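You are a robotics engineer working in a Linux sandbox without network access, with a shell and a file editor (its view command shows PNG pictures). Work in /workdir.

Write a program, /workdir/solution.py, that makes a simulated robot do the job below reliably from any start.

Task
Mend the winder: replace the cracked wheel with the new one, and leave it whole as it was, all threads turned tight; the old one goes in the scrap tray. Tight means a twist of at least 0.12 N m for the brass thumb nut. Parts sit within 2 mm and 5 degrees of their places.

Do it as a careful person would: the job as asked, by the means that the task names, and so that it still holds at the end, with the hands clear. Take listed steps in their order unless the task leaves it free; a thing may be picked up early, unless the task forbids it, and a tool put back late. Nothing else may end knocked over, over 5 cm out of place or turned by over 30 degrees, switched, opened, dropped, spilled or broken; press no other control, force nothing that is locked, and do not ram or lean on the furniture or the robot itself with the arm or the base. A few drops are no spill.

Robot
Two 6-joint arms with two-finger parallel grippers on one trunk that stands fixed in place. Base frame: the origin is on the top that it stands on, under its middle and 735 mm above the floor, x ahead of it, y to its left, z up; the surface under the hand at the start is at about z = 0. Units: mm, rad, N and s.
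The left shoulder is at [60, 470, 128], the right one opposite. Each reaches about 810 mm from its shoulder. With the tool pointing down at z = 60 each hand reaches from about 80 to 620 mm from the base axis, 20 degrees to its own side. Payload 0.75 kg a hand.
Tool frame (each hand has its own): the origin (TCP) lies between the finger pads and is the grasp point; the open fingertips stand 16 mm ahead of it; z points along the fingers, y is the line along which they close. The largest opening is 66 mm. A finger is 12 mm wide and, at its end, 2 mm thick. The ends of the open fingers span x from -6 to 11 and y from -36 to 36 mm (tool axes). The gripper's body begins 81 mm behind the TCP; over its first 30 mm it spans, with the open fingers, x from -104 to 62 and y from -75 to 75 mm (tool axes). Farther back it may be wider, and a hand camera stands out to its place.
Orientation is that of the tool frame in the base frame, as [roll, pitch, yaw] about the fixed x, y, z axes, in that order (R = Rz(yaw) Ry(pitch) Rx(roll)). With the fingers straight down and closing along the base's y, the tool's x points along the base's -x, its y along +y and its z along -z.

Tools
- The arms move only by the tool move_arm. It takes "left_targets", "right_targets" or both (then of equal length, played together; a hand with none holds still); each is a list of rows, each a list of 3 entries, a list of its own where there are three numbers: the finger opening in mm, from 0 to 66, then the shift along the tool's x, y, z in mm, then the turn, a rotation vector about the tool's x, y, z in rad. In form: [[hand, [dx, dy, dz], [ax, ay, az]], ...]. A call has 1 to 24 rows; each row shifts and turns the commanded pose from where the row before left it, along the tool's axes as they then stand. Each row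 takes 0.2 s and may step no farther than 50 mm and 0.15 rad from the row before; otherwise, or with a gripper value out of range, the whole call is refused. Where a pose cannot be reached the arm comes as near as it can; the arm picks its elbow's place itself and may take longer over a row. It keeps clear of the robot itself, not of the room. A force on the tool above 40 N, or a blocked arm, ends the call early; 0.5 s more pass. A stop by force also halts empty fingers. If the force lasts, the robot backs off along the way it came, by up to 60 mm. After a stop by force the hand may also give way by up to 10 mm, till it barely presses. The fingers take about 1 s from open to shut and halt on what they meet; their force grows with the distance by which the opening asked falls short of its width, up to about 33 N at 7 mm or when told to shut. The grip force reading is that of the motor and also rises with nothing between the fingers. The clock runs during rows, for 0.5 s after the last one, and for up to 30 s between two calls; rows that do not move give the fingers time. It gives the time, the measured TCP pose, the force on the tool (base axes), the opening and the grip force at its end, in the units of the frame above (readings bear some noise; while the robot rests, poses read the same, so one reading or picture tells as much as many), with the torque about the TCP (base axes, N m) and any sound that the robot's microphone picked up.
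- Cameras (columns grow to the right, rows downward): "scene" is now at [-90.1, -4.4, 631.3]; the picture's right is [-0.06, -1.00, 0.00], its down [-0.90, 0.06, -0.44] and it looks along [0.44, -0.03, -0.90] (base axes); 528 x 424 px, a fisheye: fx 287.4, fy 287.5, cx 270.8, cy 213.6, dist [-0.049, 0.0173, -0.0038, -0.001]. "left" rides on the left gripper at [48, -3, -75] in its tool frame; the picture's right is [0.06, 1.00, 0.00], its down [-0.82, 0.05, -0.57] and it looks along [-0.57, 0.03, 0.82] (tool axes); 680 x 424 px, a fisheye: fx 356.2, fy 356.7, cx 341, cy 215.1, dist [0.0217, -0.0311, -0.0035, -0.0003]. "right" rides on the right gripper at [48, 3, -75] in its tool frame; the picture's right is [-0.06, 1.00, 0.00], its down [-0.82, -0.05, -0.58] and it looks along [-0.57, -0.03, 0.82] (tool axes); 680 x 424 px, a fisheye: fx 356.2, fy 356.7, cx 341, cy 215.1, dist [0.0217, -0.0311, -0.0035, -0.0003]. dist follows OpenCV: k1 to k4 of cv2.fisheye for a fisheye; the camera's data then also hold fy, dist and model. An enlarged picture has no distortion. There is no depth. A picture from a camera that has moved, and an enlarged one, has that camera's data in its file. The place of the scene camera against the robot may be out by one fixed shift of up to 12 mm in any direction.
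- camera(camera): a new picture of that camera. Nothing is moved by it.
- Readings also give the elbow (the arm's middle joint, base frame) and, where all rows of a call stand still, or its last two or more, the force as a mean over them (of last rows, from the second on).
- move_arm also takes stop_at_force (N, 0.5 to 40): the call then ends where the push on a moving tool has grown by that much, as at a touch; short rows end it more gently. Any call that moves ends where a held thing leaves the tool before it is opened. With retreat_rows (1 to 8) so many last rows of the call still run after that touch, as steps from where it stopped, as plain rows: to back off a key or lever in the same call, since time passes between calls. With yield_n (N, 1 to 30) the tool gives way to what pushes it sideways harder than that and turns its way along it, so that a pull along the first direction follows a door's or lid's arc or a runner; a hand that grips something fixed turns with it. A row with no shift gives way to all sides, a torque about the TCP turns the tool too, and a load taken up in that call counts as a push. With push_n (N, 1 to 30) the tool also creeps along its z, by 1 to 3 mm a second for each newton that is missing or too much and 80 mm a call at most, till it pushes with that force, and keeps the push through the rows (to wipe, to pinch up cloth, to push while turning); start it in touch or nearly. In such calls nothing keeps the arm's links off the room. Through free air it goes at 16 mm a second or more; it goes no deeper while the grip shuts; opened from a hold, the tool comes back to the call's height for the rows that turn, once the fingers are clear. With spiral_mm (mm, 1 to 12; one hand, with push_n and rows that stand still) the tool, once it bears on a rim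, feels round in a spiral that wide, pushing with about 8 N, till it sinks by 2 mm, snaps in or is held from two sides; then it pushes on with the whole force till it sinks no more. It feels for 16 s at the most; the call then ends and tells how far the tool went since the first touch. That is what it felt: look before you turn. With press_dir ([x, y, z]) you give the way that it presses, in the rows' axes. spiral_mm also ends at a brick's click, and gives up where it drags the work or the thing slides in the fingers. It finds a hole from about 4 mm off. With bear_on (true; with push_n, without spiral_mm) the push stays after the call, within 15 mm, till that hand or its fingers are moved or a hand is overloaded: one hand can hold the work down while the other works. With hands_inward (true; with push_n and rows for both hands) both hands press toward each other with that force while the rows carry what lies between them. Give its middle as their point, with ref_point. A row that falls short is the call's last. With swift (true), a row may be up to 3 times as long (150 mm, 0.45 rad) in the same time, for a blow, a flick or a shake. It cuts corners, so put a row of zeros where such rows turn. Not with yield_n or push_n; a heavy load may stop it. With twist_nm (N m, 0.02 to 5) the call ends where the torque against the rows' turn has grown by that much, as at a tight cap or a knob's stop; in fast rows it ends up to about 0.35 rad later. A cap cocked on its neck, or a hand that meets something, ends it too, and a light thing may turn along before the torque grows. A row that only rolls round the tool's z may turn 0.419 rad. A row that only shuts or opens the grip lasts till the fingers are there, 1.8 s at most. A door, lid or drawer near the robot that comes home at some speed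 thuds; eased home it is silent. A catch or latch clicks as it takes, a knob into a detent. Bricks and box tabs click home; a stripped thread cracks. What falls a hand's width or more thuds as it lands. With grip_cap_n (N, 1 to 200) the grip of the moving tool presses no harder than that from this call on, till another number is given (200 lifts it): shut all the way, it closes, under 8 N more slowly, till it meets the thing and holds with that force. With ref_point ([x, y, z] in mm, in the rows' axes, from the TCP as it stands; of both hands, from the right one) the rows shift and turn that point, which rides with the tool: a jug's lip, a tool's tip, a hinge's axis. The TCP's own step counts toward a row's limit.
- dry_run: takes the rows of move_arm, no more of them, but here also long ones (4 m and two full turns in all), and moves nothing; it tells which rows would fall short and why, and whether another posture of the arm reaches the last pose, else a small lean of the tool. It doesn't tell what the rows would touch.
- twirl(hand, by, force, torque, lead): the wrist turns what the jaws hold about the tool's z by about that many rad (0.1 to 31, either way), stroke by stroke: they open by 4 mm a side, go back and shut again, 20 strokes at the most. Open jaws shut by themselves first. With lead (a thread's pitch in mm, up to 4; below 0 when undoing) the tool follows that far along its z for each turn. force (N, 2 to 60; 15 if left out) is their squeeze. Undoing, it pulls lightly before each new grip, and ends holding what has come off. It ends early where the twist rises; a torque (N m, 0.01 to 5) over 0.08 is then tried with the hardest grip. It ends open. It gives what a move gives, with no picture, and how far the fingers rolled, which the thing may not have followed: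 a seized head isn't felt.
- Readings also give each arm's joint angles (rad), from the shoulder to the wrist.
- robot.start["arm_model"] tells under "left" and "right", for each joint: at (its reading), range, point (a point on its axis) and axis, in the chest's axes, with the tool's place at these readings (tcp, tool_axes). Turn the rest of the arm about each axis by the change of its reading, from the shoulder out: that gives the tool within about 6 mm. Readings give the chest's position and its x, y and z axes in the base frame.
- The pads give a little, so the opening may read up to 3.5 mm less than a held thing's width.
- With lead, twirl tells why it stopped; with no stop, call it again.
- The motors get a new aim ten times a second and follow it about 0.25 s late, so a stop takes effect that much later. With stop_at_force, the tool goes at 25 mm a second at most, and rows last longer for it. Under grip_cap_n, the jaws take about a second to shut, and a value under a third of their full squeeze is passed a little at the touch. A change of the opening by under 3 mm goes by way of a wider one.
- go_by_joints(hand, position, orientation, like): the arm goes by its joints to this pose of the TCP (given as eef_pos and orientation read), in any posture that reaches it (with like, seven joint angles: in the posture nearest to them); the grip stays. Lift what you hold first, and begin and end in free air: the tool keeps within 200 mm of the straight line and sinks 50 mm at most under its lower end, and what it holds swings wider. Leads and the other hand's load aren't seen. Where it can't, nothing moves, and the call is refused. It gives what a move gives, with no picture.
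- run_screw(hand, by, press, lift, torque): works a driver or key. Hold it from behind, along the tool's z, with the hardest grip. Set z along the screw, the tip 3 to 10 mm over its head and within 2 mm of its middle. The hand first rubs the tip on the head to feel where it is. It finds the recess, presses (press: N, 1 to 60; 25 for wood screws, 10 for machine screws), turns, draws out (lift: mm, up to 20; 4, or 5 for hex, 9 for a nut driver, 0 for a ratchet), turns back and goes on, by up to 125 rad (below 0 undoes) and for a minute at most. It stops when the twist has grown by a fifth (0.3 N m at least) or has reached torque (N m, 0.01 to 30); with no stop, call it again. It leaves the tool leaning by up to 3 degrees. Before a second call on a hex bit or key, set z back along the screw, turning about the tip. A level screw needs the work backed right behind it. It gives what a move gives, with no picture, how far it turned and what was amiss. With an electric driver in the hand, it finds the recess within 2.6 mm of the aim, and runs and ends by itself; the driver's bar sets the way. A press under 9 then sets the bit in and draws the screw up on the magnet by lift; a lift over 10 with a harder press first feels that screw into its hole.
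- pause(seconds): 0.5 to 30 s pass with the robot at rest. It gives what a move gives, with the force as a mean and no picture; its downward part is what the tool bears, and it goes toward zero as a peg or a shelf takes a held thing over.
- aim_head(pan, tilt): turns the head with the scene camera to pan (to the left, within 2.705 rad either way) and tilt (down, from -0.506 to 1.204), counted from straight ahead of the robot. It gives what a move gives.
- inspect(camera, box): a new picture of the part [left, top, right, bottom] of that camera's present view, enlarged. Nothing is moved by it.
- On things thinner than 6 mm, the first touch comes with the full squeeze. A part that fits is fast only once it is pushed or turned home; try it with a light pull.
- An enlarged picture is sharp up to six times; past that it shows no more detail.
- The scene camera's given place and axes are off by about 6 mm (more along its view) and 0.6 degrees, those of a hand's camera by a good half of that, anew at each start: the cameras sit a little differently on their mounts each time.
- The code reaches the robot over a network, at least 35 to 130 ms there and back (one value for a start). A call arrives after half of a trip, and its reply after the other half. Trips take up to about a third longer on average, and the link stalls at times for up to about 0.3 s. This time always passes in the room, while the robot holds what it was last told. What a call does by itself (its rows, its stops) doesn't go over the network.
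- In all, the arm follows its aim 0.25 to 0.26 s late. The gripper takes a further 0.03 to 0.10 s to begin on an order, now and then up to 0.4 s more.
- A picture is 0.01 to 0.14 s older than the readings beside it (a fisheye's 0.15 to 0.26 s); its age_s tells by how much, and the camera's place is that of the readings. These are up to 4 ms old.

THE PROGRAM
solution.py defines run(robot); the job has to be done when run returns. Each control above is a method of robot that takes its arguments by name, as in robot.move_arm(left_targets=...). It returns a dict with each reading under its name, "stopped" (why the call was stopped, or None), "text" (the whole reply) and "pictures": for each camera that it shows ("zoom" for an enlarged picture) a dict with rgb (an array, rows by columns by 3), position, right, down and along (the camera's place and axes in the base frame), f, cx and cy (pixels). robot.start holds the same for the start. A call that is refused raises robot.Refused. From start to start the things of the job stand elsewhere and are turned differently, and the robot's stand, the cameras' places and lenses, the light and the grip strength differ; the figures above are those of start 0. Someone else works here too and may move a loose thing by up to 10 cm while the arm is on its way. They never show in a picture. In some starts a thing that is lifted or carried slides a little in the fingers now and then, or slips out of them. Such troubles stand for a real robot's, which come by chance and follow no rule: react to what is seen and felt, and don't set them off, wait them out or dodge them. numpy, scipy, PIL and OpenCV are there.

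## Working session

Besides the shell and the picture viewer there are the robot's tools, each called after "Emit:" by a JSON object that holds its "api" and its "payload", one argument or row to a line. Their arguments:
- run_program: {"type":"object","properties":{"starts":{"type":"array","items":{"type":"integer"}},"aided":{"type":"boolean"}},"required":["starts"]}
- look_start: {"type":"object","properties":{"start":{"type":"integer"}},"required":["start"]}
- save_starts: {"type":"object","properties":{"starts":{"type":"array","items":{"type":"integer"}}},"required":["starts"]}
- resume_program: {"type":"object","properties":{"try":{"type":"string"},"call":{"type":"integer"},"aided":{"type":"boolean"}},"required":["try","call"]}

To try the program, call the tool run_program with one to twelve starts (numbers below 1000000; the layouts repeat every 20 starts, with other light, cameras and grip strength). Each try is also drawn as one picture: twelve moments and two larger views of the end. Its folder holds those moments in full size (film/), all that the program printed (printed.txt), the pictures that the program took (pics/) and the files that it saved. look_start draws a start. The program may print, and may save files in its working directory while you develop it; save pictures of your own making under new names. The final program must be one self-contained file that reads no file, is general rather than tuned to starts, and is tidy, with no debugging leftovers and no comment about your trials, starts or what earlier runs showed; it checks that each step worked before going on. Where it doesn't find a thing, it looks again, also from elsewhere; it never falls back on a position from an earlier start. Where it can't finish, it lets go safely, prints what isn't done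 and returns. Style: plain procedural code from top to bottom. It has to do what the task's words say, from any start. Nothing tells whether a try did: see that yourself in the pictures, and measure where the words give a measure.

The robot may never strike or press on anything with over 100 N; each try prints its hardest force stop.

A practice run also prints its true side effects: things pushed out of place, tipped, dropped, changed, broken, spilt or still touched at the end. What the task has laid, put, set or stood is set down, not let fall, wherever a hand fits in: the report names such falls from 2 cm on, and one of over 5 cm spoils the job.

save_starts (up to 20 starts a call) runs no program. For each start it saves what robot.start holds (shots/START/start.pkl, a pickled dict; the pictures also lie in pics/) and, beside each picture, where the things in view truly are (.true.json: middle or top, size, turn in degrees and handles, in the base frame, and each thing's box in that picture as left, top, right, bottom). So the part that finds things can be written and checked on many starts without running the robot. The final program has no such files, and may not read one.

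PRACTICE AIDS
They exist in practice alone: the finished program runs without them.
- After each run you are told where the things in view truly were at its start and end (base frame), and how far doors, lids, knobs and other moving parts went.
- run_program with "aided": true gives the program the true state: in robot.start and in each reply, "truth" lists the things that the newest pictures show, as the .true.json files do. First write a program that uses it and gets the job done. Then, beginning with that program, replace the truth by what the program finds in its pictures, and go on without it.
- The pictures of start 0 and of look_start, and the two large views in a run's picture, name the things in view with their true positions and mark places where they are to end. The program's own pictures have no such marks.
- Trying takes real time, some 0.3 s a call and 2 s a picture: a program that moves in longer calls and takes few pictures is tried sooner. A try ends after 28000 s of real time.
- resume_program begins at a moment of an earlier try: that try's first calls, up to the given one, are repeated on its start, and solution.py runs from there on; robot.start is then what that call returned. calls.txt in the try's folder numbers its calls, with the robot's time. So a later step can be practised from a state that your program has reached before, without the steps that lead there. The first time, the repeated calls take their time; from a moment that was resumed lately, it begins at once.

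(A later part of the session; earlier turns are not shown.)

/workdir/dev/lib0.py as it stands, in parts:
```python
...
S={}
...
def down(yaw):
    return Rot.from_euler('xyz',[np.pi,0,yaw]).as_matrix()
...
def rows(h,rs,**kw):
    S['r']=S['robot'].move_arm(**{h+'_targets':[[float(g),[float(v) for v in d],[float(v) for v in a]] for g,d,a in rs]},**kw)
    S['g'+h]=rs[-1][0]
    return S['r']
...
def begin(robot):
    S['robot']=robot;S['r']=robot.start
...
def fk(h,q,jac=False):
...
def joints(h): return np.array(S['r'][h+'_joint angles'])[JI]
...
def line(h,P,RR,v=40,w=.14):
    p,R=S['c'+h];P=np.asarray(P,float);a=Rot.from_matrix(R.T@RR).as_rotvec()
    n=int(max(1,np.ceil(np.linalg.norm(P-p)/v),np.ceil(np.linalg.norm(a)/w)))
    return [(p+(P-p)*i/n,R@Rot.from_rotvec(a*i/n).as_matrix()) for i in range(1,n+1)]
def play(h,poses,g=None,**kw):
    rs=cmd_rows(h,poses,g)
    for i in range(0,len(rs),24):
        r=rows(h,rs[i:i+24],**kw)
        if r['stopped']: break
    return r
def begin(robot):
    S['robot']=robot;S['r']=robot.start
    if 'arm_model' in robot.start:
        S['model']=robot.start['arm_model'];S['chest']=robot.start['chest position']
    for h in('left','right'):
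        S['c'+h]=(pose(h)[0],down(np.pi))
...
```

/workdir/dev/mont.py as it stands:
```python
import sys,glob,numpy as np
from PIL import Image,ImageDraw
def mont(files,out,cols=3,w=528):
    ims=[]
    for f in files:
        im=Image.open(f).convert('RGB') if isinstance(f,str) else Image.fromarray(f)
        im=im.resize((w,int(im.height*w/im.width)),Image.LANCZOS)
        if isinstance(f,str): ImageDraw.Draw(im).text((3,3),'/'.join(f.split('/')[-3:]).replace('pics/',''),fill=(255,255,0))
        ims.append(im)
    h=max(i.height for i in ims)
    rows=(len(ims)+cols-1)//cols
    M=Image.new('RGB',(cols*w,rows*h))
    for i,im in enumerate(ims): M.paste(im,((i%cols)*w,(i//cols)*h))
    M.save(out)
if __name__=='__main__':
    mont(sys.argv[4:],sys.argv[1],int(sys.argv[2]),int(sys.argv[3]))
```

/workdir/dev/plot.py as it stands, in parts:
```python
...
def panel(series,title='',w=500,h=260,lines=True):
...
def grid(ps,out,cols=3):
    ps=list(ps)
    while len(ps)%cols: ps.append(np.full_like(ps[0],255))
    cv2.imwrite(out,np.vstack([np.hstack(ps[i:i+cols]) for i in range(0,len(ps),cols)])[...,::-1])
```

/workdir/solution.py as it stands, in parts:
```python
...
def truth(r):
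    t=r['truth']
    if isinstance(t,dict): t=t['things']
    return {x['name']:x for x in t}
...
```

View /workdir/pics/a.png

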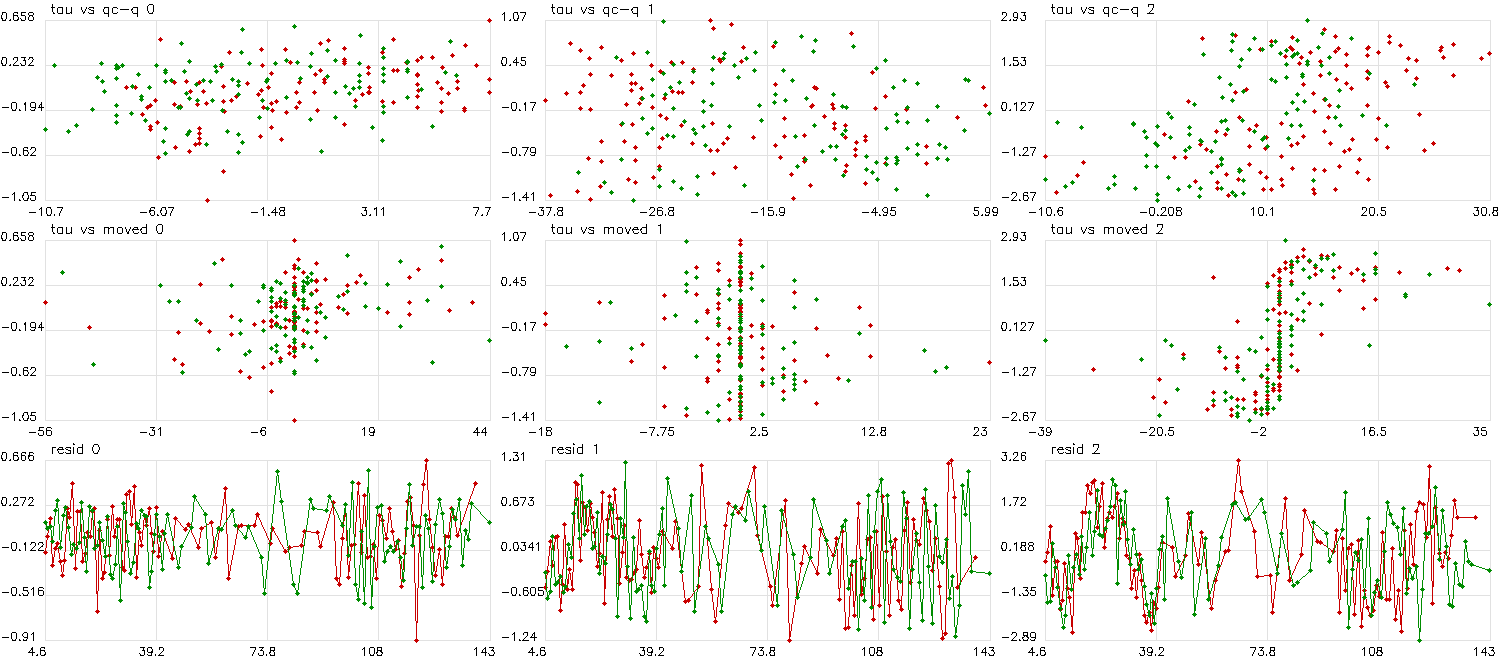

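```bash
cd /workdir; python - <<'E'
import sys;sys.path.insert(0,'dev')
from plot import *
from lib0 import *
np.set_printoptions(precision=2)
ps=[]
for s in(0,1):
    m,c,d=pickle.load(open(f'runs/006_start{s}/id.pkl','rb'));d=d[2:]
    S['model']=m;S['chest']=c
    E=1e3*np.array([o['q']-o['qc'] for o in d]);F=np.array([o['r']['left_contact_force']+o['r']['left_wrist_torque'] for o in d])
    QC=1e3*np.array([o['qc'] for o in d]);dQC=np.diff(QC,axis=0,prepend=QC[:1])
    J=fk('left',d[0]['q'],True)[2];J[:3]/=1000
    def reg(y,X,n):
        A=np.c_[X,np.ones(len(y))];k=np.linalg.lstsq(A,y,rcond=None)[0];print(n,k,'sd %.2f -> %.2f'%(y.std(),(y-A@k).std()))
    for j in range(3): reg(F[:,j],E,'F%d'%j)
    reg(E[:,4],np.c_[E[:,[0,1,2,3,5]],dQC[:,[1,2,4]]],'e4')
    for j in range(5): reg(E[:,j],F,'e%d from F'%j)
    t=[o['r']['time_s'] for o in d]
    ps.append(panel([(t[:47],E[:47,j]-E[:,j].mean()) for j in(1,2,4)]+[(t[:47],F[:47,1])],'e1,e2,e4,Fy',w=750))
print(J)
grid(ps,'pics/a.png',2)
E
```

```text
F0 [ 0.02  0.15 -0.16  0.08 -0.35  0.1   3.33] sd 2.59 -> 1.24
F1 [-0.19 -0.32  0.3  -0.25  0.69 -0.19 -6.32] sd 5.64 -> 2.20
F2 [ 0.09 -0.01 -0.18  0.06 -0.26  0.05  3.33] sd 1.59 -> 1.07
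e4 [ 0.01 -0.11 -0.55 -0.05  0.13 -0.04 -0.15 -0.08 17.48] sd 4.51 -> 2.68
e0 from F [-1.96 -1.    0.43  3.73 11.08 23.25  0.12] sd 4.23 -> 3.14
e1 from F [ -0.67  -2.78  -4.18  -0.07 -10.86 -10.73  16.55] sd 10.66 -> 4.67
e2 from F [  0.83   0.85  -1.78  34.81  22.39  11.5  -14.51] sd 7.92 -> 6.52
e3 from F [ -0.55  -0.34   0.19 -16.28  26.91  15.6   -1.22] sd 3.29 -> 2.59
e4 from F [-0.99 -0.42 -0.07 -4.91 -4.53  4.93 22.75] sd 4.51 -> 4.41
F0 [ 0.13  0.15 -0.13  0.04 -0.33 -0.05  3.84] sd 2.47 -> 1.08
F1 [-0.31 -0.32  0.26 -0.16  0.65  0.04 -7.43] sd 5.29 -> 2.20
F2 [ 0.13 -0.02 -0.18  0.1  -0.25 -0.02  3.7 ] sd 1.60 -> 1.02
e4 [ 0.1  -0.12 -0.5   0.08  0.04 -0.08 -0.17 -0.07 20.02] sd 4.08 -> 2.44
e0 from F [-0.85 -0.61  0.65 -8.16  3.23 13.78  2.63] sd 4.34 -> 3.49
e1 from F [ 1.39 -1.86 -4.4   2.24  1.53 14.44 10.88] sd 10.43 -> 4.30
e2 from F [  0.16   0.54  -1.63  11.18  29.03 -10.53  -8.02] sd 6.92 -> 5.55
e3 from F [-0.22 -0.21 -0.43 -8.75 32.87 10.13 -1.41] sd 3.09 -> 2.35
e4 from F [-0.64 -0.37 -0.62 12.41 -2.26 11.92 21.47] sd 4.08 -> 3.87
[[-0.44  0.02 -0.09 -0.18 -0.09  0.  ]
 [-0.21 -0.04  0.18 -0.09  0.18 -0.  ]
 [-0.   -0.48 -0.3  -0.    0.   -0.  ]
 [ 0.    0.9   0.9  -0.43  0.9   0.01]
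 [ 0.    0.43  0.43  0.9   0.43 -0.02]
 [-1.    0.   -0.    0.01  0.    1.  ]]
```

View /workdir/pics/a.png

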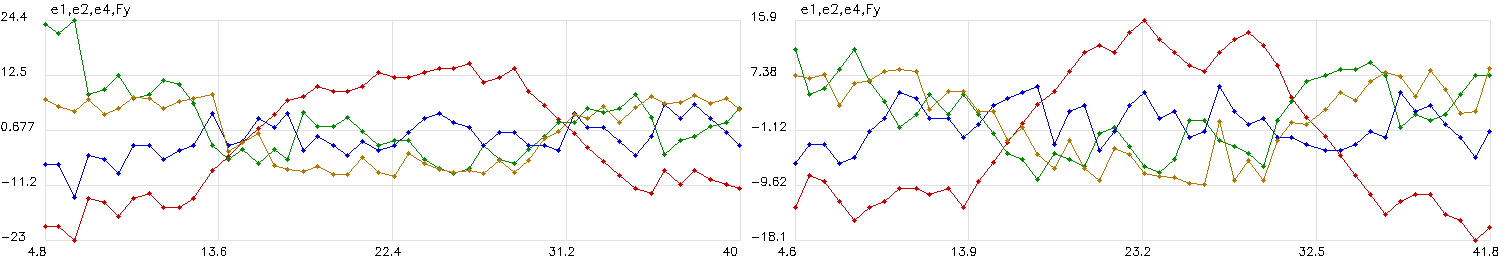

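```bash
cd /workdir; cat > dev/e4.py <<'E'
def run(robot):
    begin(robot)
    out=[]
    def rec(h,tag):
        out.append(dict(tag=tag,q=joints(h),r={k:v for k,v in S['r'].items() if k not in('pictures','text')}))
    play('right',line('right',[250,-280,240],down(np.pi)))
    h='left'
    play(h,line(h,[270,30,170],down(np.pi/2)))
    for i in range(5):
        F=np.array(S['r']['left_contact_force'])
        p,R=S['c'+h];play(h,[(p+F*[.4,.4,.4],R)]*4)
    Z=[0,0,0]
    for name,f in (('zero',lambda i:[[66,Z,Z]]),('tiny',lambda i:[[66,[.01*(-1)**i,0,0],Z]]),('.3',lambda i:[[66,[.3,0,0],Z],[66,[-.3,0,0],Z]]),('1',lambda i:[[66,[1,0,0],Z],[66,[-1,0,0],Z]]),('rot',lambda i:[[66,Z,[0,0,.01]],[66,Z,[0,0,-.01]]]),('z',lambda i:[[66,[0,0,2],Z],[66,[0,0,-2],Z]]),('.4+',lambda i:[[66,[0,.4,0],Z]])):
        for i in range(12):
            rows(h,f(i)+[[66,Z,Z]]*5);rec(h,name)
    pickle.dump(out,open('id.pkl','wb'))
E
cat dev/lib0.py dev/e4.py > solution.py
```

```text
(no output)
```

Emit:
{"api": "run_program", "payload": {
  "starts": [0],
  "aided": true
}}

```text
start 0: the program ran to its end; ended at 169 s after 91 calls; force stops 0; side effects: none; picture: runs/008_start0/film.png
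truly, at the start (base frame, mm): bench winder middle [283.0, 26.0, 51.0], turned -97.0 degrees; new wheel middle [173.0, 24.0, 13.0], turned 79.0 degrees; brass thumb nut middle [275.0, 32.0, 81.0], turned -97.0 degrees; cracked wheel middle [275.0, 32.0, 66.0], turned -97.0 degrees; scrap top [333.0, 209.0, 10.0], turned -169.0 degrees; scrap tray middle [333.0, 209.0, 18.0], turned -169.0 degrees; winder leaflet middle [528.0, 82.0, 133.0], turned -87.0 degrees; winder project board middle [251.0, 50.0, 3.0], turned -91.0 degrees
truly, at the end (base frame, mm): bench winder middle [283.0, 26.0, 51.0], turned -97.0 degrees; new wheel middle [173.0, 24.0, 13.0], turned 79.0 degrees; brass thumb nut middle [275.0, 32.0, 81.0], turned -97.0 degrees; cracked wheel middle [275.0, 32.0, 66.0], turned -97.0 degrees; scrap top [333.0, 209.0, 10.0], turned -169.0 degrees; winder project board middle [251.0, 50.0, 3.0], turned -91.0 degrees; scrap tray middle [333.0, 209.0, 18.0], turned -169.0 degrees; winder leaflet middle [528.0, 82.0, 133.0], turned -87.0 degrees
```

```bash
cd /workdir; python - <<'E'
import sys;sys.path.insert(0,'dev')
from plot import *
import pickle,glob
d=pickle.load(open(sorted(glob.glob('runs/*/id.pkl'))[-1],'rb'))
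t=np.arange(len(d))
ps=[panel([(t,[o['r'][k][j]-d[0]['r'][k][j] for o in d]) for j in range(3)],k) for k in('left_contact_force','left_eef_pos')]
ps.append(panel([(t,[1e3*(o['q'][j]-d[0]['q'][j]) for o in d]) for j in range(6)],'q'))
grid(ps,'pics/a.png')
E
```

```text
(no output)
```

View /workdir/pics/a.png

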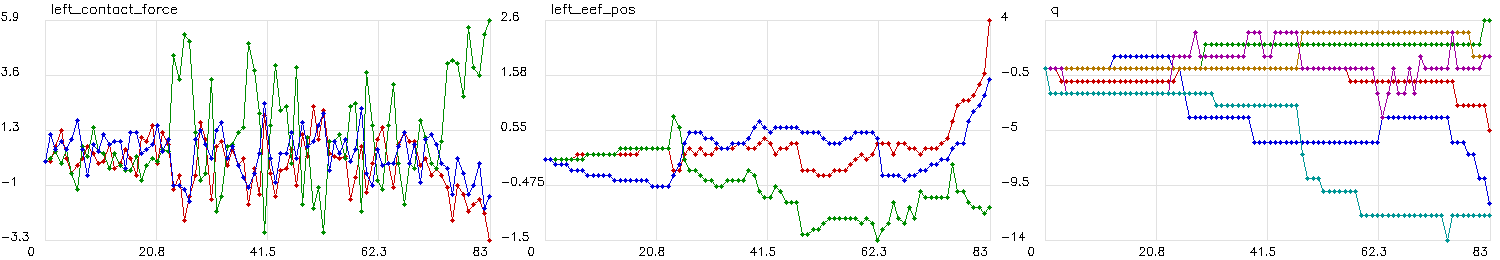

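```bash
cd /workdir; mkdir -p src; cat > src/a_geom.py <<'E'
"""Mend the bobbin winder: nut off, cracked wheel to the scrap tray, new wheel on, nut tight.

Lengths are in mm and angles in rad. Poses are 4 x 4 matrices. The winder's frame has its origin
on the table under the spindle, x toward the grey drum and y toward the spool pin.
"""
import cv2
import numpy as np
from numpy.linalg import inv, norm
from scipy.ndimage import gaussian_filter1d
from scipy.spatial.transform import Rotation

# The things of the job.
MAT_Z = 6.0
BODY_X, BODY_Y, BODY_TOP, BODY_ROUNDING = (-80.0, 90.0), (-47.0, 63.0), 53.7, 4.5
FELT_CENTRE, FELT_RADIUS = (-59.0, 44.0, 56.1), 10.8
WHEEL_RADIUS, RIM_RADIUS, WHEEL_SEAT = 26.0, 19.0, 73.7
NUT_RADIUS, NUT_BORE, NUT_SEAT = 13.0, 3.1, 88.0
PART_HEIGHT = 14.0

# The robot.
FINGER_REACH = 16.0
WRIST_LENGTH = 200.0
JOINTS = [0, 1, 3, 4, 5, 6]
JOINT_SLACK = np.array([0.005, 0.014, 0.010, 0.002, 0.0015, 0.006])
UP = np.array([0.0, 0.0, 1.0])


# ---------------------------------------------------------------- geometry

def turn(vector):
    return cv2.Rodrigues(np.asarray(vector, float))[0]


def turn_vector(matrix):
    return Rotation.from_matrix(matrix).as_rotvec()


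def frame(position, axes=np.eye(3)):
    pose = np.eye(4)
    pose[:3, :3], pose[:3, 3] = axes, position
    return pose


def apply(pose, points):
    return np.asarray(points, float) @ pose[:3, :3].T + pose[:3, 3]


def raised(pose, height):
    return frame(UP * height) @ pose


def difference(goal, pose):
    """Shift and turn, in base axes, that take pose to goal."""
    return np.r_[goal[:3, 3] - pose[:3, 3], turn_vector(goal[:3, :3] @ pose[:3, :3].T)]


def displaced(pose, change):
    return frame(pose[:3, 3] + change[:3], turn(change[3:]) @ pose[:3, :3])


def pointing_down(yaw, lean=0.0):
    """Tool axes with the camera toward yaw and the wrist leaning that way."""
    return turn(UP * yaw) @ np.diag([1.0, -1.0, -1.0]) @ turn([0, -lean, 0])


def yaw_of(pose):
    return np.arctan2(pose[1, 0], pose[0, 0])


def wrapped(angle):
    return (angle + np.pi) % (2 * np.pi) - np.pi


def ramp(value, zero, one):
    return np.clip((value - zero) / (one - zero), 0, 1)


E
cat > src/b_arm.py <<'E'
# ---------------------------------------------------------------- arms

def make_arm(robot, side):
    model = robot.start["arm_model"][side]
    sign = 1 if side == "left" else -1
    chest = np.array(robot.start["chest position"])
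    axes = np.array(model["axis"])[JOINTS]
    camera_axes = turn([0, 0, -0.0598 * sign]) @ turn([0, -0.6125, 0]) @ turn([0, 0, np.pi / 2])
    arm = {
        "robot": robot, "side": side, "sign": sign, "grip": 66.0,
        "axes": axes / norm(axes, axis=1)[:, None],
        "points": np.array(model["point"])[JOINTS] + chest,
        "zero": np.array(model["at"])[JOINTS],
        "range": np.array(model["range"])[JOINTS],
        "tool": frame(model["tcp"] + chest, turn(turn_vector(np.array(model["tool_axes"]).T))),
        "mount": frame([48.0, -2.85 * sign, -74.6], camera_axes),
        "offsets": np.zeros(6), "windup": np.zeros(6),
    }
    note_reading(arm, robot.start)
    arm["aim"] = arm["read"]
    return arm


def forward(arm, angles):
    """Tool pose and Jacobian at these joint angles."""
    pose, axes, points = np.eye(4), [], []
    for axis, point, angle in zip(arm["axes"], arm["points"], angles - arm["zero"]):
        axes.append(pose[:3, :3] @ axis)
        points.append(apply(pose, point))
        swing = turn(axis * angle)
        pose = pose @ frame(point - swing @ point, swing)
    pose = pose @ arm["tool"]
    return pose, np.hstack([np.cross(axes, pose[:3, 3] - points), axes]).T


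def inverse(arm, goal, angles):
    weight = np.array([1, 1, 1, WRIST_LENGTH, WRIST_LENGTH, WRIST_LENGTH])
    for _ in range(30):
        pose, jacobian = forward(arm, angles)
        jacobian = jacobian * weight[:, None]
        step = np.linalg.solve(jacobian.T @ jacobian + 10 * np.eye(6),
                               jacobian.T @ (difference(goal, pose) * weight))
        angles = angles + step / max(1, abs(step).max() / 0.4)
        if abs(step).max() < 1e-4:
            break
    return angles


def note_reading(arm, reply):
    side = arm["side"]
    arm["reply"] = reply
    arm["read"] = frame(reply[side + "_eef_pos"],
                        Rotation.from_euler("xyz", reply[side + "_orientation"]).as_matrix())
    arm["angles"] = inverse(arm, arm["read"], np.array(reply[side + "_joint angles"])[JOINTS])
    arm["width"] = reply[side + "_gripper_width"]


def tool_pose(arm):
    """Where the tool is, given the joint offsets that the hand camera has measured."""
    return forward(arm, arm["angles"] + arm["offsets"])[0]


def send(arm, aims, **options):
    """Play the aims as rows; True if nothing stopped them."""
    for first in range(0, len(aims), 24):
        rows = []
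        for aim in aims[first:first + 24]:
            step = np.round(inv(arm["aim"]) @ aim, 9)
            rows.append([float(arm["grip"]), step[:3, 3].tolist(), turn_vector(step[:3, :3]).tolist()])
            arm["aim"] = aim
        note_reading(arm, arm["robot"].move_arm(**{arm["side"] + "_targets": rows}, **options))
        if arm["reply"]["stopped"]:
            arm["aim"] = arm["read"]
            return False
    return True


def set_grip(arm, opening, rows=2, **options):
    arm["grip"] = opening
    send(arm, [arm["aim"]] * rows, **options)


def eased(start, end, stride, turn_stride=0.14):
    """Aims along a straight line, slow at both ends."""
    change = difference(end, start)
    count = int(np.ceil(1.5 * max(norm(change[:3]) / stride, norm(change[3:]) / turn_stride))) + 1
    share = np.arange(1, count + 1) / count
    return [displaced(start, change * s) for s in share ** 2 * (3 - 2 * share)]


def move_joints(arm, change, stride=40.0, **options):
    """Move the joints by this much, winding each one up against its friction as needed."""
    moving = abs(change) > 0.0012
    wanted = np.where(moving, 0.9 * np.sign(change) * JOINT_SLACK,
                      np.clip(arm["windup"], -0.6 * JOINT_SLACK, 0.6 * JOINT_SLACK))
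    order = change + wanted - arm["windup"]
    before = arm["angles"]
    step = difference(forward(arm, before + order)[0], arm["read"])
    done = send(arm, eased(arm["aim"], displaced(arm["aim"], step), stride), **options)
    moved = arm["angles"] - before
    slid = ramp(abs(moved), 0.001, 0.005)
    kept = np.clip(arm["windup"] + order - moved, -JOINT_SLACK, JOINT_SLACK)
    arm["windup"] = slid * 0.9 * np.sign(moved) * JOINT_SLACK + (1 - slid) * 0.8 * kept
    return done


def move_to(arm, goal, stride=40.0, **options):
    now = arm["angles"] + arm["offsets"]
    return move_joints(arm, inverse(arm, goal, now) - now, stride, **options)


def nudge(arm, shift):
    """Shift the fingertips sideways with the two wrist joints, which have little friction."""
    jacobian = forward(arm, arm["angles"] + arm["offsets"])[1]
    change = np.zeros(6)
    change[3:5] = np.linalg.solve(jacobian[:2, 3:5], shift[:2])
    move_joints(arm, change)


E
cat > src/c_vis.py <<'E'
# ---------------------------------------------------------------- pictures

def to_pixels(picture, points):
    """Pixels of points that are given in the camera's frame."""
    radius = np.maximum(np.hypot(points[..., 0], points[..., 1]), 1e-9)
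    if "dist" in picture:
        angle = np.arctan2(radius, points[..., 2])
        scale = angle * np.polyval([*picture["dist"][::-1], 1], np.minimum(angle, 1.35) ** 2) / radius
    else:
        scale = 1 / np.maximum(points[..., 2], 1e-3)
    return points[..., :2] * scale[..., None] * picture["focal"] + picture["centre"]


def to_rays(picture, pixels):
    flat = (np.asarray(pixels, float) - picture["centre"]) / picture["focal"]
    radius = np.maximum(norm(flat, axis=-1, keepdims=True), 1e-9)
    angle = np.arctan(radius)
    if "dist" in picture:
        for _ in range(10):
            angle = radius / np.polyval([*picture["dist"][::-1], 1], np.minimum(angle, 1.35) ** 2)
    return np.concatenate([flat / radius * np.sin(angle), np.cos(angle)], -1)


def on_level(picture, camera, pixels, height):
    rays = to_rays(picture, pixels) @ camera[:3, :3].T
    return camera[:3, 3] + rays * (height - camera[2, 3]) / np.minimum(rays[..., 2:], -1e-3)


def sample(image, pixels):
    return cv2.remap(image, np.clip(pixels, -9, 9999).astype(np.float32), None, cv2.INTER_LINEAR)


def prepared(picture):
    """The picture with a map, from 0 to 1, of each colour of the job; the colour cast is taken out."""
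    picture = dict(picture)
    smooth = cv2.GaussianBlur(picture["rgb"].astype(np.float32), (0, 0), 0.8)
    logs = np.log(smooth + 3)
    a, b, light = logs[..., 0] - logs[..., 1], logs[..., 1] - logs[..., 2], logs.mean(2)
    chroma = np.dstack([a, b])[::3, ::3][(abs(light - 4.9) < 0.6)[::3, ::3]]
    grey = np.array([0.06, 0.10], np.float32)
    for radius in (0.2, 0.12, 0.08, 0.06):
        near = chroma[norm(chroma - grey, axis=1) < radius]
        if len(near) > 30:
            grey = np.median(near, axis=0)
    a, b = a - grey[0], b - grey[1]
    blue = ramp(-a - b, 0.15, 0.32)
    red = ramp(a - 0.6 * abs(b), 0.25, 0.5)
    yellow = ramp(b - a, 0.08, 0.25) * ramp(b, 0.2, 0.3)
    axes = np.array([picture["right"], picture["down"], picture["along"]]).T
    picture.update(
        focal=np.array([picture["f"], picture.get("fy", picture["f"])]),
        centre=np.array([picture["cx"], picture["cy"]]),
        camera=frame(picture["position"], turn(turn_vector(axes))),
        tones=np.sqrt(smooth), light=light, blue=blue, red=red, yellow=yellow,
        brass=ramp(b, 0.55, 0.8) * ramp(a, 0.75, 0.55),
        brown=ramp(a, 0.08, 0.15) * ramp(b - a, 0.22, 0.08) * (1 - red),
        dark=ramp(light, 4.35, 4.05) * (1 - blue) * (1 - red) * (1 - yellow),
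        pale=ramp(light, 4.05, 4.35) * (1 - blue) * (1 - red) * ramp(b, 0.45, 0.3),
        ground=np.maximum(blue, red))
    picture["not dark"] = 1 - picture["dark"]
    picture["not brass"] = 1 - picture["brass"]
    return picture


def take_picture(robot, camera):
    return prepared(robot.camera(camera=camera)["pictures"][camera])


# ---------------------------------------------------------------- fitting outlines
# An outline is (points, tangents, colour inside, colour outside); it runs anticlockwise seen from above.

def circle(radius, centre, count=40):
    angle = np.arange(count) * 2 * np.pi / count
    spokes = np.c_[np.cos(angle), np.sin(angle), np.zeros(count)]
    return centre + radius * spokes, np.cross(UP, spokes)


def find_edges(picture, view, outline, reach):
    """Search across the outline for its edge: the pixels, the normals and where one was found."""
    points, tangents, inner, outer = outline
    pixels = to_pixels(picture, apply(view, points))
    along = to_pixels(picture, apply(view, points + 0.1 * tangents)) - pixels
    normals = along[:, ::-1] * [-1, 1] / np.maximum(norm(along, axis=1), 1e-9)[:, None]
    steps = np.arange(-reach - 4, reach + 4.1, 0.5)
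    lines = pixels[:, None] + steps[:, None] * normals[:, None]
    inside = gaussian_filter1d(sample(picture[inner], lines), 1.5, axis=1)[:, :-12]
    outside = gaussian_filter1d(sample(picture[outer], lines), 1.5, axis=1)[:, 12:]
    fitting = np.minimum(inside, outside)
    slope = norm(gaussian_filter1d(sample(picture["tones"], lines), 1.2, axis=1, order=1), axis=2)[:, 6:-6]
    steps = steps[6:-6]
    merit = (fitting > 0.4) * fitting * slope * (1 - 0.4 * abs(steps) / (reach + 1))
    row = np.arange(len(points))
    best = np.clip(merit.argmax(1), 3, len(steps) - 4)
    best += slope[row[:, None], best[:, None] + np.arange(-2, 3)].argmax(1) - 2
    before, peak, after = (slope[row, best + k] for k in (-1, 0, 1))
    fraction = np.clip(0.5 * (before - after) / np.minimum(before - 2 * peak + after, -1e-6), -1, 1)
    return pixels + (steps[best] + 0.5 * fraction)[:, None] * normals, normals, merit.max(1) > 0


def fit_outlines(picture, guess, outlines, spread, pivot, reaches):
    """Adjust a thing's pose in the camera's frame till its outlines lie on the picture's edges.

    spread is how far off the guess may be (shift, and turn about pivot, in the thing's axes).
    Returns the pose, which outline points fit, and the spread that remains.
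    """
    points = np.vstack([outline[0] for outline in outlines])
    prior = np.diag(1 / np.square(spread))
    change = np.zeros(6)

    def view(change):
        return guess @ frame(pivot + change[:3], turn(change[3:])) @ frame(-np.asarray(pivot))

    def misses(change):
        return ((to_pixels(picture, apply(view(change), points)) - edges) * normals).sum(1)

    for reach in reaches:
        matches = [find_edges(picture, view(change), outline, reach) for outline in outlines]
        edges, normals, found = (np.concatenate(part) for part in zip(*matches))
        for scale in np.geomspace(reach, max(0.6, reach / 15), 5):
            miss = misses(change)
            jacobian = np.stack([misses(change + unit * 1e-4) - miss for unit in np.eye(6)], 1) / 1e-4
            weight = found / (1 + (miss / scale) ** 2) ** 2 / max(scale, 1) ** 2
            normal_matrix = jacobian.T @ (jacobian * weight[:, None]) + prior
            change = change - np.linalg.solve(normal_matrix, jacobian.T @ (weight * miss) + prior @ change)
    return view(change), found & (abs(misses(change)) < 1.2), np.sqrt(np.diag(inv(normal_matrix)))


def finger_outlines(opening):
    """The fingers' edges as the hand camera sees them, in the tool's frame."""
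    edges = (((9.6, 0, 16.07), (-1, 0, 0), np.linspace(2.5, 9.3, 8), 1),
             ((-1.26, 0, 16.07), (-0.168, 0, -1), np.linspace(2, 50, 16), 1),
             ((9.6, -2.05, 16.07), (0.237, 0.309, -1), np.linspace(3, 30, 14), -1))
    outlines = []
    for sign in (1, -1):
        for corner, way, distances, sense in edges:
            points = (np.add(corner, [0, opening / 2, 0]) + distances[:, None] * way) * [1, sign, 1]
            tangents = np.tile(np.multiply(way, [1, sign, 1]) * sense * sign, (len(points), 1))
            outlines.append((points, tangents, "dark", "not dark"))
    return outlines


def calibrate_mount(arm):
    """Find where the hand camera sits from the open fingers in its picture."""
    picture = take_picture(arm["robot"], arm["side"])
    view, fits, _ = fit_outlines(picture, inv(arm["mount"]), finger_outlines(arm["width"]),
                                 [4, 4, 4, 0.005, 0.005, 0.005], arm["mount"][:3, 3], (40, 20, 8, 4))
    if min(half.mean() for half in np.split(fits, 2)) < 0.6:
        return False
    arm["mount"] = inv(view)
    return True


def winder_outlines(eye):
    """The red felt disc and those rounded top edges that stand against the mat, seen from eye."""
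    outlines = [(*circle(FELT_RADIUS, FELT_CENTRE, 20), "red", "pale")]
    (x0, x1), (y0, y1) = BODY_X, BODY_Y
    corners = np.array([[x, y, BODY_TOP - BODY_ROUNDING] for x, y in ((x0, y0), (x1, y0), (x1, y1), (x0, y1))])
    for start, end in zip(corners, np.roll(corners, -1, axis=0)):
        along = (end - start) / norm(end - start)
        out = np.cross(along, UP)
        sight = eye - (start - BODY_ROUNDING * out)
        if sight @ out < BODY_ROUNDING:
            angle = np.arctan2(sight[2], sight @ out) - np.arccos(BODY_ROUNDING / np.hypot(sight[2], sight @ out))
            graze = BODY_ROUNDING * ((np.cos(angle) - 1) * out + np.sin(angle) * UP)
            points = start + graze + np.arange(9, norm(end - start) - 9, 3.0)[:, None] * along
            outlines.append((points, np.tile(along, (len(points), 1)), "pale", "ground"))
    return outlines


def locate_hand(arm, winder, extra=()):
    """Measure the hand's pose against the winder and keep it as joint offsets."""
    picture = take_picture(arm["robot"], arm["side"])
    view = inv(tool_pose(arm) @ arm["mount"]) @ winder
    for spread, reaches in (([15, 15, 15, 0.08, 0.08, 0.08], (45, 25, 12)), ([3, 3, 3, 0.02, 0.02, 0.02], (6, 3))):
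        outlines = winder_outlines(inv(view)[:3, 3]) + list(extra)
        view, fits, doubt = fit_outlines(picture, view, outlines, spread, UP * 80, reaches)
    tool = winder @ inv(view) @ inv(arm["mount"])
    arm["offsets"] = inverse(arm, tool, arm["angles"] + arm["offsets"]) - arm["angles"]
    return picture, fits, doubt


E
cat > dev/dbg.py <<'E'

# ======== development layer
import pickle as _pk, time as _time, traceback as _tb
np.set_printoptions(precision=2,suppress=True,linewidth=200)
_LOG=[];_TXT=[];_N=[0]
def log(*a):
    _TXT.append(' '.join(('%.2f'%x if isinstance(x,(float,np.floating)) else str(x)) for x in a))
class _Spy:
    def __init__(s,r): s._r=r;s.start=r.start;s.Refused=r.Refused;s.last=r.start
    def __getattr__(s,n):
        f=getattr(s._r,n)
        def g(**k):
            _N[0]+=1
            r=f(**k)
            if 'truth' in r: s.truth={t['name']:t for t in r['truth']}
            if n in('camera','inspect'):
                p=dict(list(r['pictures'].values())[0]);p.pop('rgb')
                _LOG.append(dict(n=_N[0],cam=k['camera'],zoom=n=='inspect',pic=p,read={a:b for a,b in s.last.items() if a not in('pictures','text')},truth=r.get('truth')))
                log('  #%d'%_N[0],n,k)
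            elif 'time_s' in r:
                s.last=r
                h=k.get('hand') or ('left' if 'left_targets' in k else 'right')
                o={a:b for a,b in k.items() if not a.endswith('targets')}
                ex={a:b for a,b in r.items() if not (a.startswith(('left_','right_','chest','head','left joints','right joints')) or a in('stopped','text','time_s','truth','pictures'))}
                t=k.get(h+'_targets')
                log('  #%d'%_N[0],r['time_s'],n if n!='move_arm' else '%dr g%.0f %s'%(len(t),t[-1][0],np.sum([x[1] for x in t],0).round(1)),h[0].upper(),o or '',r[h+'_eef_pos'],'F',r[h+'_contact_force'],'Tz',r[h+'_wrist_torque'][2],'w',r[h+'_gripper_width'],r[h+'_grip_force'],r['stopped'] or '',ex or '')
            return r
        return g
_run=run
def run(robot):
    try: _run(_Spy(robot))
    except BaseException:
        log(_tb.format_exc());raise
    finally:
        _pk.dump(_LOG,open('log.pkl','wb'));open('log.txt','w').write('\n'.join(_TXT)+'\n')
E
cat > dev/x1.py <<'E'
def show(arm,W,tag):
    T=inv(W)@tool_pose(arm)
    log(tag,'tcp',T[:3,3],'tilt',np.degrees(T[:2,2]),'yaw %.0f'%np.degrees(yaw_of(T)),'off',np.degrees(arm['offsets']))
def setup(robot):
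    T={t['name']:t for t in robot.start['truth']}
    W=frame([*T['brass thumb nut']['centre'][:2],0],turn(UP*np.radians(T['bench winder']['yaw'])))
    arms={s:make_arm(robot,s) for s in('left','right')}
    for a in arms.values():
        move_to(a,frame([230,a['sign']*300,220],pointing_down(a['sign']*2.4)));send(a,[a['aim']])
        log('mount',calibrate_mount(a),a['mount'][:3,3])
    robot.aim_head(pan=0,tilt=1.1)
    return T,W,arms
def descend(a,W,goal,hs=(45,25,14,6,0)):
    for h in hs:
        move_to(a,raised(goal,h),40 if h==hs[0] else 8)
        show(a,W,'pre %d'%h)
        if h>5:
            p,f,d=locate_hand(a,W);log(f.sum(),d);show(a,W,'vis %d'%h)
        if h<20:
            for i in range(3):
                e=difference(goal,tool_pose(a))
                if norm(e[:2])<.5:break
                nudge(a,e);show(a,W,'nudge')
def szoom(robot,X,half=30):
    p=take_picture(robot,'scene') if not hasattr(szoom,'p') else szoom.p
    szoom.p=p
    u=to_pixels(p,apply(inv(p['camera']),X))
    return robot.inspect(camera='scene',box=[int(v) for v in(*(u-half),*(u+half))])
def tr(robot,*names):
    log('TRUTH',[(n,robot.truth[n]['centre'],robot.truth[n]['yaw'],robot.truth[n]['tilt']) for n in names if n in robot.truth])
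def run(robot):
    T,W,arms=setup(robot)
    a=arms['left']
    goal=W@frame([0,0,93],pointing_down(np.pi))
    move_to(a,raised(goal,90));send(a,[a['aim']])
    p,f,d=locate_hand(a,W);log(f.sum(),d);show(a,W,'first')
    descend(a,W,goal)
    locate_hand(a,W);show(a,W,'at nut')
    for i in range(5):
        r=robot.twirl(hand='left',by=-12.0,lead=-1.0,force=20)
        note_reading(a,r);a['aim']=a['read']
        log(r['text'].split('head pan')[-1])
        locate_hand(a,W);show(a,W,'twirled');tr(robot,'brass thumb nut','bench winder')
        if a['width']<28:break
E
cat > dev/mk.sh <<'E'
#!/bin/bash
cd /workdir; cat src/[a-d]_*.py "$@" dev/dbg.py > solution.py; python -m py_compile solution.py && rm -rf __pycache__; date
E
chmod +x dev/mk.sh; dev/mk.sh dev/x1.py
```

```text
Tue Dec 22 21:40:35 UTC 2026
```

Emit:
{"api": "run_program", "payload": {
  "starts": [5],
  "aided": true
}}

```text
start 5: the program ran to its end; ended at 147 s after 38 calls; force stops 0; side effects: sw nut is still touched; picture: runs/009_start5/film.png
truly, at the start (base frame, mm): bench winder middle [280.0, -15.0, 51.0], turned -75.0 degrees; new wheel middle [317.0, 186.0, 13.0], turned 75.0 degrees; brass thumb nut middle [271.0, -12.0, 81.0], turned -75.0 degrees; cracked wheel middle [271.0, -12.0, 66.0], turned -75.0 degrees; scrap top [295.0, -182.0, 10.0], turned -92.0 degrees; scrap tray middle [295.0, -182.0, 18.0], turned -92.0 degrees; winder project board middle [297.0, -7.0, 3.0], turned -92.0 degrees; winder leaflet middle [584.0, 9.0, 133.0], turned -87.0 degrees
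truly, at the end (base frame, mm): bench winder middle [280.0, -15.0, 51.0], turned -75.0 degrees; new wheel middle [317.0, 186.0, 13.0], turned 75.0 degrees; brass thumb nut middle [271.0, -12.0, 81.0], turned -61.0 degrees; cracked wheel middle [271.0, -12.0, 66.0], turned 50.0 degrees; scrap top [295.0, -182.0, 10.0], turned -92.0 degrees; winder project board middle [297.0, -7.0, 3.0], turned -92.0 degrees; scrap tray middle [295.0, -182.0, 18.0], turned -92.0 degrees; winder leaflet middle [584.0, 9.0, 133.0], turned -87.0 degrees
```

```bash
cd /workdir; cat $(ls -d runs/* | tail -1)/log.txt | cut -c1-420
```

```text
  #1 2.60 10r g66 [113.7 187.2  58.2] L  [227.8, 301.5, 220.5] F [2.2, -3.0, 2.3] Tz 0.05 w 66.00 0.00  
  #2 3.50 1r g66 [0. 0. 0.] L  [227.7, 301.6, 220.6] F [1.4, -2.6, 1.4] Tz 0.11 w 66.00 0.00  
  #3 camera {'camera': 'left'}
mount True [ 52.3   -0.33 -77.92]
  #4 6.20 9r g66 [108.3 -92.   18. ] R  [229.8, -301.0, 222.3] F [1.9, 3.4, 2.2] Tz -0.08 w 66.00 0.00  
  #5 7.00 1r g66 [0. 0. 0.] R  [229.8, -301.4, 222.3] F [1.8, 3.1, 1.2] Tz -0.09 w 66.00 0.10  
  #6 camera {'camera': 'right'}
mount True [ 45.15   1.09 -69.11]
  #7 8.50 aim_head R {'pan': 0, 'tilt': 1.1} [229.9, -301.4, 222.2] F [1.7, 3.3, 1.9] Tz -0.10 w 66.00 0.10  
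  #8 12.00 14r g66 [-287.  -134.3   43.5] L  [273.4, -13.1, 176.6] F [-3.7, 10.3, -3.7] Tz 0.07 w 66.00 0.00  
  #9 12.80 1r g66 [0. 0. 0.] L  [273.1, -13.6, 176.5] F [-4.3, 9.9, -3.5] Tz 0.05 w 66.00 0.00  
  #10 camera {'camera': 'left'}
123 [0.37 0.39 0.31 0.01 0.   0.  ]
first tcp [  5.43   1.71 176.56] tilt [-1.08  3.92] yaw 179 off [ 1.36  0.67 -1.14 -3.58  0.05 -0.44]
  #11 14.30 3r g66 [ 9.4  1.5 30.2] L  [266.8, -7.6, 136.0] F [5.0, -10.1, 0.6] Tz -0.08 w 66.00 0.00  
pre 45 tcp [ -1.62  -2.25 135.48] tilt [-0.1  0.3] yaw 180 off [ 1.36  0.67 -1.14 -3.58  0.05 -0.44]
  #12 camera {'camera': 'left'}
119 [0.24 0.3  0.19 0.01 0.   0.  ]
vis 45 tcp [ -1.71  -2.46 135.87] tilt [-0.12  0.23] yaw 180 off [ 1.35  0.67 -1.21 -3.51  0.16 -0.46]
  #13 16.60 7r g66 [-1.2  4.3 30.7] L  [268.8, -8.5, 118.2] F [-1.8, 0.4, 1.3] Tz 0.07 w 66.00 0.10  
pre 25 tcp [ -0.26  -0.78 117.97] tilt [-0.24 -0.07] yaw 180 off [ 1.35  0.67 -1.21 -3.51  0.16 -0.46]
  #14 camera {'camera': 'left'}
116 [0.22 0.28 0.16 0.01 0.   0.  ]
vis 25 tcp [ -0.79  -0.96 117.49] tilt [-0.09 -0.08] yaw 180 off [ 1.35  0.4  -0.64 -3.47 -0.28 -0.39]
  #15 18.10 3r g66 [-0.9  1.6 10.5] L  [269.5, -9.6, 106.8] F [0.4, -1.5, 2.9] Tz -0.04 w 66.00 0.00  
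pre 14 tcp [  0.48  -0.63 106.08] tilt [ 0.14 -0.09] yaw 180 off [ 1.35  0.4  -0.64 -3.47 -0.28 -0.39]
  #16 camera {'camera': 'left'}
108 [0.21 0.27 0.14 0.01 0.   0.  ]
vis 14 tcp [  0.48  -0.46 106.27] tilt [ 0.13 -0.06] yaw 180 off [ 1.34  0.41 -0.69 -3.51 -0.24 -0.43]
  #17 19.30 2r g66 [ 0.3  0.3 -3.1] L  [269.2, -8.4, 106.6] F [-1.7, 2.5, -1.4] Tz -0.01 w 66.00 0.10  
nudge tcp [ -0.76  -0.4  106.07] tilt [-0.21 -0.06] yaw 180 off [ 1.34  0.41 -0.69 -3.51 -0.24 -0.43]
  #18 20.40 2r g66 [-1.3  0.5 -0. ] L  [270.4, -8.8, 106.6] F [-0.3, -0.5, 0.8] Tz -0.03 w 66.00 0.00  
nudge tcp [ -0.04   0.63 106.1 ] tilt [0.01 0.11] yaw 180 off [ 1.34  0.41 -0.69 -3.51 -0.24 -0.43]
  #19 21.40 2r g66 [-0.  -1.2 -0. ] L  [270.5, -8.7, 106.5] F [-0.8, -0.4, 1.4] Tz -0.05 w 66.00 0.10  
nudge tcp [ -0.11   0.76 106.  ] tilt [0.01 0.11] yaw 180 off [ 1.34  0.41 -0.69 -3.51 -0.24 -0.43]
  #20 22.90 4r g66 [ 1.5 -0.1 13.3] L  [270.4, -9.2, 97.7] F [1.3, -1.3, 1.6] Tz -0.11 w 66.00 0.10  
pre 6 tcp [ 0.35  0.5  97.15] tilt [-0.14 -0.07] yaw -180 off [ 1.34  0.41 -0.69 -3.51 -0.24 -0.43]
  #21 camera {'camera': 'left'}
104 [0.19 0.26 0.13 0.   0.   0.  ]
vis 6 tcp [ 0.38  0.43 97.29] tilt [-0.19 -0.06] yaw -180 off [ 1.36  0.45 -0.79 -3.53 -0.13 -0.42]
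  #22 24.20 2r g66 [ 0.1 -0.7 -3.1] L  [269.6, -8.1, 97.5] F [-1.3, 3.4, -0.9] Tz -0.07 w 66.00 0.10  
nudge tcp [-0.89 -0.02 97.09] tilt [-0.53 -0.06] yaw -180 off [ 1.36  0.45 -0.79 -3.53 -0.13 -0.42]
  #23 25.20 2r g66 [-1.4  0.1 -0. ] L  [270.2, -9.1, 97.6] F [-1.4, 3.7, 0.0] Tz -0.04 w 66.00 0.10  
nudge tcp [ 0.23  0.27 97.18] tilt [-0.29 -0.06] yaw -180 off [ 1.36  0.45 -0.79 -3.53 -0.13 -0.42]
  #24 26.30 2r g66 [ 2.1 -0.6 -2.2] L  [269.0, -8.3, 90.2] F [2.7, -7.9, -0.7] Tz 0.08 w 66.00 0.10  
pre 0 tcp [-0.85 -0.68 89.72] tilt [-0.33 -0.35] yaw 180 off [ 1.36  0.45 -0.79 -3.53 -0.13 -0.42]
  #25 27.30 2r g66 [-1.4  1.5  0.6] L  [270.3, -7.7, 89.7] F [2.3, -4.1, -0.2] Tz 0.06 w 66.00 0.00  
nudge tcp [-1.04  0.73 89.3 ] tilt [-0.33  0.05] yaw 180 off [ 1.36  0.45 -0.79 -3.53 -0.13 -0.42]
  #26 28.30 2r g66 [-1.2 -1.4  0. ] L  [271.0, -9.0, 89.7] F [3.4, -6.0, -0.3] Tz -0.11 w 66.00 0.00  
nudge tcp [ 0.4   1.03 89.31] tilt [0.07 0.11] yaw 180 off [ 1.36  0.45 -0.79 -3.53 -0.13 -0.42]
  #27 29.40 2r g66 [ 0.9 -1.1 -0. ] L  [269.8, -8.9, 89.9] F [4.4, -9.1, 0.2] Tz -0.09 w 66.00 0.10  
nudge tcp [-0.04 -0.09 89.45] tilt [-0.04 -0.18] yaw 180 off [ 1.36  0.45 -0.79 -3.53 -0.13 -0.42]
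  #28 camera {'camera': 'left'}
at nut tcp [-0.27  0.16 88.95] tilt [-0.03 -0.25] yaw 180 off [ 1.3   0.42 -0.64 -3.46 -0.24 -0.49]
  #29 39.00 twirl L {'hand': 'left', 'by': -12.0, 'lead': -1.0, 'force': 20} [275.1, -6.3, 90.4] F [4.6, -7.5, -0.7] Tz -0.03 w 37.40 18.40 the jaws are shut, and hold nothing {'fingers rolled': 0.0, 'strokes': 0}
, tilt: [-0.002, 1.1]
fingers rolled: 0.0
strokes: 0
stopped: the jaws are shut, and hold nothing
  #30 camera {'camera': 'left'}
twirled tcp [-1.21  6.14 89.57] tilt [ 0.28 -0.02] yaw -180 off [ 1.27  0.55 -0.88 -3.41 -0.03 -0.51]
TRUTH [('brass thumb nut', [271.0, -12.0, 81.0], -75.0, 0), ('bench winder', [280.0, -15.0, 51.0], -75.0, 0)]
  #31 41.40 twirl L {'hand': 'left', 'by': -12.0, 'lead': -1.0, 'force': 20} [274.9, -6.4, 90.4] F [4.1, -7.0, -0.2] Tz -0.02 w 36.80 20.60 the jaws are shut, and hold nothing {'fingers rolled': 0.0, 'strokes': 0}
, tilt: [-0.002, 1.1]
fingers rolled: 0.0
strokes: 0
stopped: the jaws are shut, and hold nothing
  #32 camera {'camera': 'left'}
twirled tcp [-1.17  5.71 89.62] tilt [0.31 0.29] yaw -180 off [ 1.32  0.5  -0.79 -3.49 -0.12 -0.48]
TRUTH [('brass thumb nut', [271.0, -12.0, 81.0], -75.0, 0), ('bench winder', [280.0, -15.0, 51.0], -75.0, 0)]
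  #33 43.70 twirl L {'hand': 'left', 'by': -12.0, 'lead': -1.0, 'force': 20} [274.8, -6.4, 90.4] F [4.0, -7.0, -0.4] Tz -0.01 w 36.80 19.70 the jaws are shut, and hold nothing {'fingers rolled': 0.0, 'strokes': 0}
, tilt: [-0.002, 1.1]
fingers rolled: 0.0
strokes: 0
stopped: the jaws are shut, and hold nothing
  #34 camera {'camera': 'left'}
twirled tcp [-1.14  5.83 89.71] tilt [0.3  0.38] yaw -180 off [ 1.27  0.53 -0.86 -3.4  -0.06 -0.56]
TRUTH [('brass thumb nut', [271.0, -12.0, 81.0], -75.0, 0), ('bench winder', [280.0, -15.0, 51.0], -75.0, 0)]
  #35 106.90 twirl L {'hand': 'left', 'by': -12.0, 'lead': -1.0, 'force': 20} [269.5, -11.1, 88.5] F [3.4, -4.6, 1.6] Tz 0.05 w 66.00 0.00  {'fingers rolled': -2.827, 'strokes': 4}
, tilt: [-0.002, 1.1]
fingers rolled: -2.827
strokes: 4
  #36 camera {'camera': 'left'}
twirled tcp [ 1.52 -0.93 87.44] tilt [0.67 0.35] yaw -21 off [ 1.5   0.94 -1.53 -3.97  0.84 -1.  ]
TRUTH [('brass thumb nut', [271.0, -12.0, 81.0], -61.0, 0), ('bench winder', [280.0, -15.0, 51.0], -75.0, 0)]
  #37 147.20 twirl L {'hand': 'left', 'by': -12.0, 'lead': -1.0, 'force': 20} [269.8, -10.6, 93.4] F [-0.5, 1.4, -0.8] Tz -0.02 w 25.10 18.90 the grip shut on nothing {'fingers rolled': 0.0, 'strokes': 0}
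, tilt: [-0.002, 1.1]
fingers rolled: 0.0
strokes: 0
stopped: the grip shut on nothing
  #38 camera {'camera': 'left'}
twirled tcp [ 1.28 -0.55 92.2 ] tilt [-0.07 -0.22] yaw -19 off [ 1.46  1.1  -1.8  -3.83  1.05 -0.81]
TRUTH [('brass thumb nut', [271.0, -12.0, 81.0], -61.0, 0), ('bench winder', [280.0, -15.0, 51.0], -75.0, 0)]
```

```bash
cd /workdir; python dev/mont.py pics/a.png 2 680 runs/009_start5/pics/0{28,30,36,38}_left.png
```

```text
Traceback (most recent call last):
  File "/workdir/dev/mont.py", line 16, in <module>
    mont(sys.argv[4:],sys.argv[1],int(sys.argv[2]),int(sys.argv[3]))
    ~~~~^^^^^^^^^^^^^^^^^^^^^^^^^^^^^^^^^^^^^^^^^^^^^^^^^^^^^^^^^^^^
  File "/workdir/dev/mont.py", line 6, in mont
    im=Image.open(f).convert('RGB') if isinstance(f,str) else Image.fromarray(f)
       ~~~~~~~~~~^^^
FileNotFoundError: [Errno 2] No such file or directory: 'runs/009_start5/pics/028_left.png'
```

View /workdir/pics/a.png

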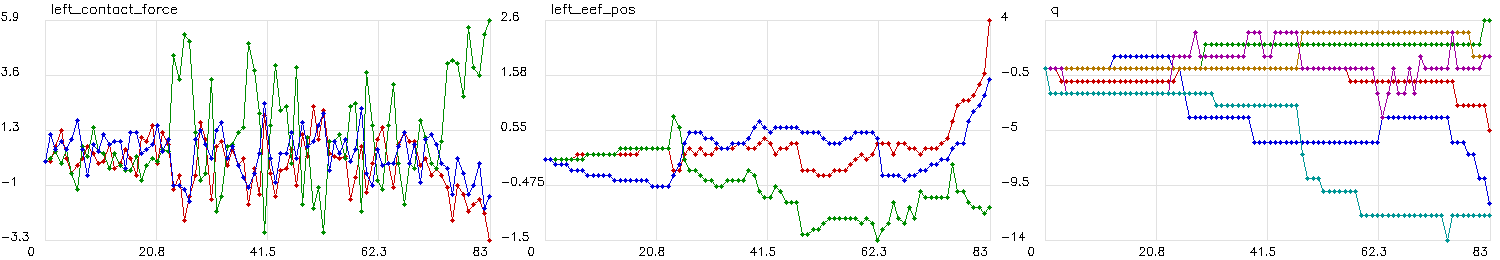

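```bash
cd /workdir; ls runs/009_start5/pics | grep png | tr '\n' ' '; cat > dev/pv.py <<'E'
import sys,glob,pickle,os,numpy as np,cv2
sys.path.insert(0,'/workdir/dev')
from mont import mont
from PIL import Image
def load(run):
    run=glob.glob(f'/workdir/runs/{run}*')[0] if not os.path.isdir(f'/workdir/runs/{run}') else f'/workdir/runs/{run}'
    L=pickle.load(open(run+'/log.pkl','rb'))
    fs=sorted(glob.glob(run+'/pics/*.png'),key=lambda f:int(os.path.basename(f).split('_')[0]))
    fs=fs[len(fs)-len(L):]
    for l,f in zip(L,fs): l['file']=f
    return {l['n']:l for l in L}
def pic(l):
    p=dict(l['pic']);p['rgb']=np.array(Image.open(l['file']).convert('RGB'));return p
if __name__=='__main__':
    L=load(sys.argv[1]);ims=[]
    for n in sys.argv[4:]:
        im=pic(L[int(n)])['rgb'].copy();cv2.putText(im,n,(4,18),0,.6,(255,255,0),2);ims.append(im)
    mont(ims,'/workdir/pics/a.png',int(sys.argv[2]),int(sys.argv[3]))
E
python dev/pv.py 009 2 600 28 30 36 38
```

```text
000_left.png 000_right.png 000_scene.png 003_left.png 007_right.png 012_left.png 014_left.png 016_left.png 019_left.png 024_left.png 033_left.png 036_left.png 038_left.png 040_left.png 043_left.png 046_left.png 
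```

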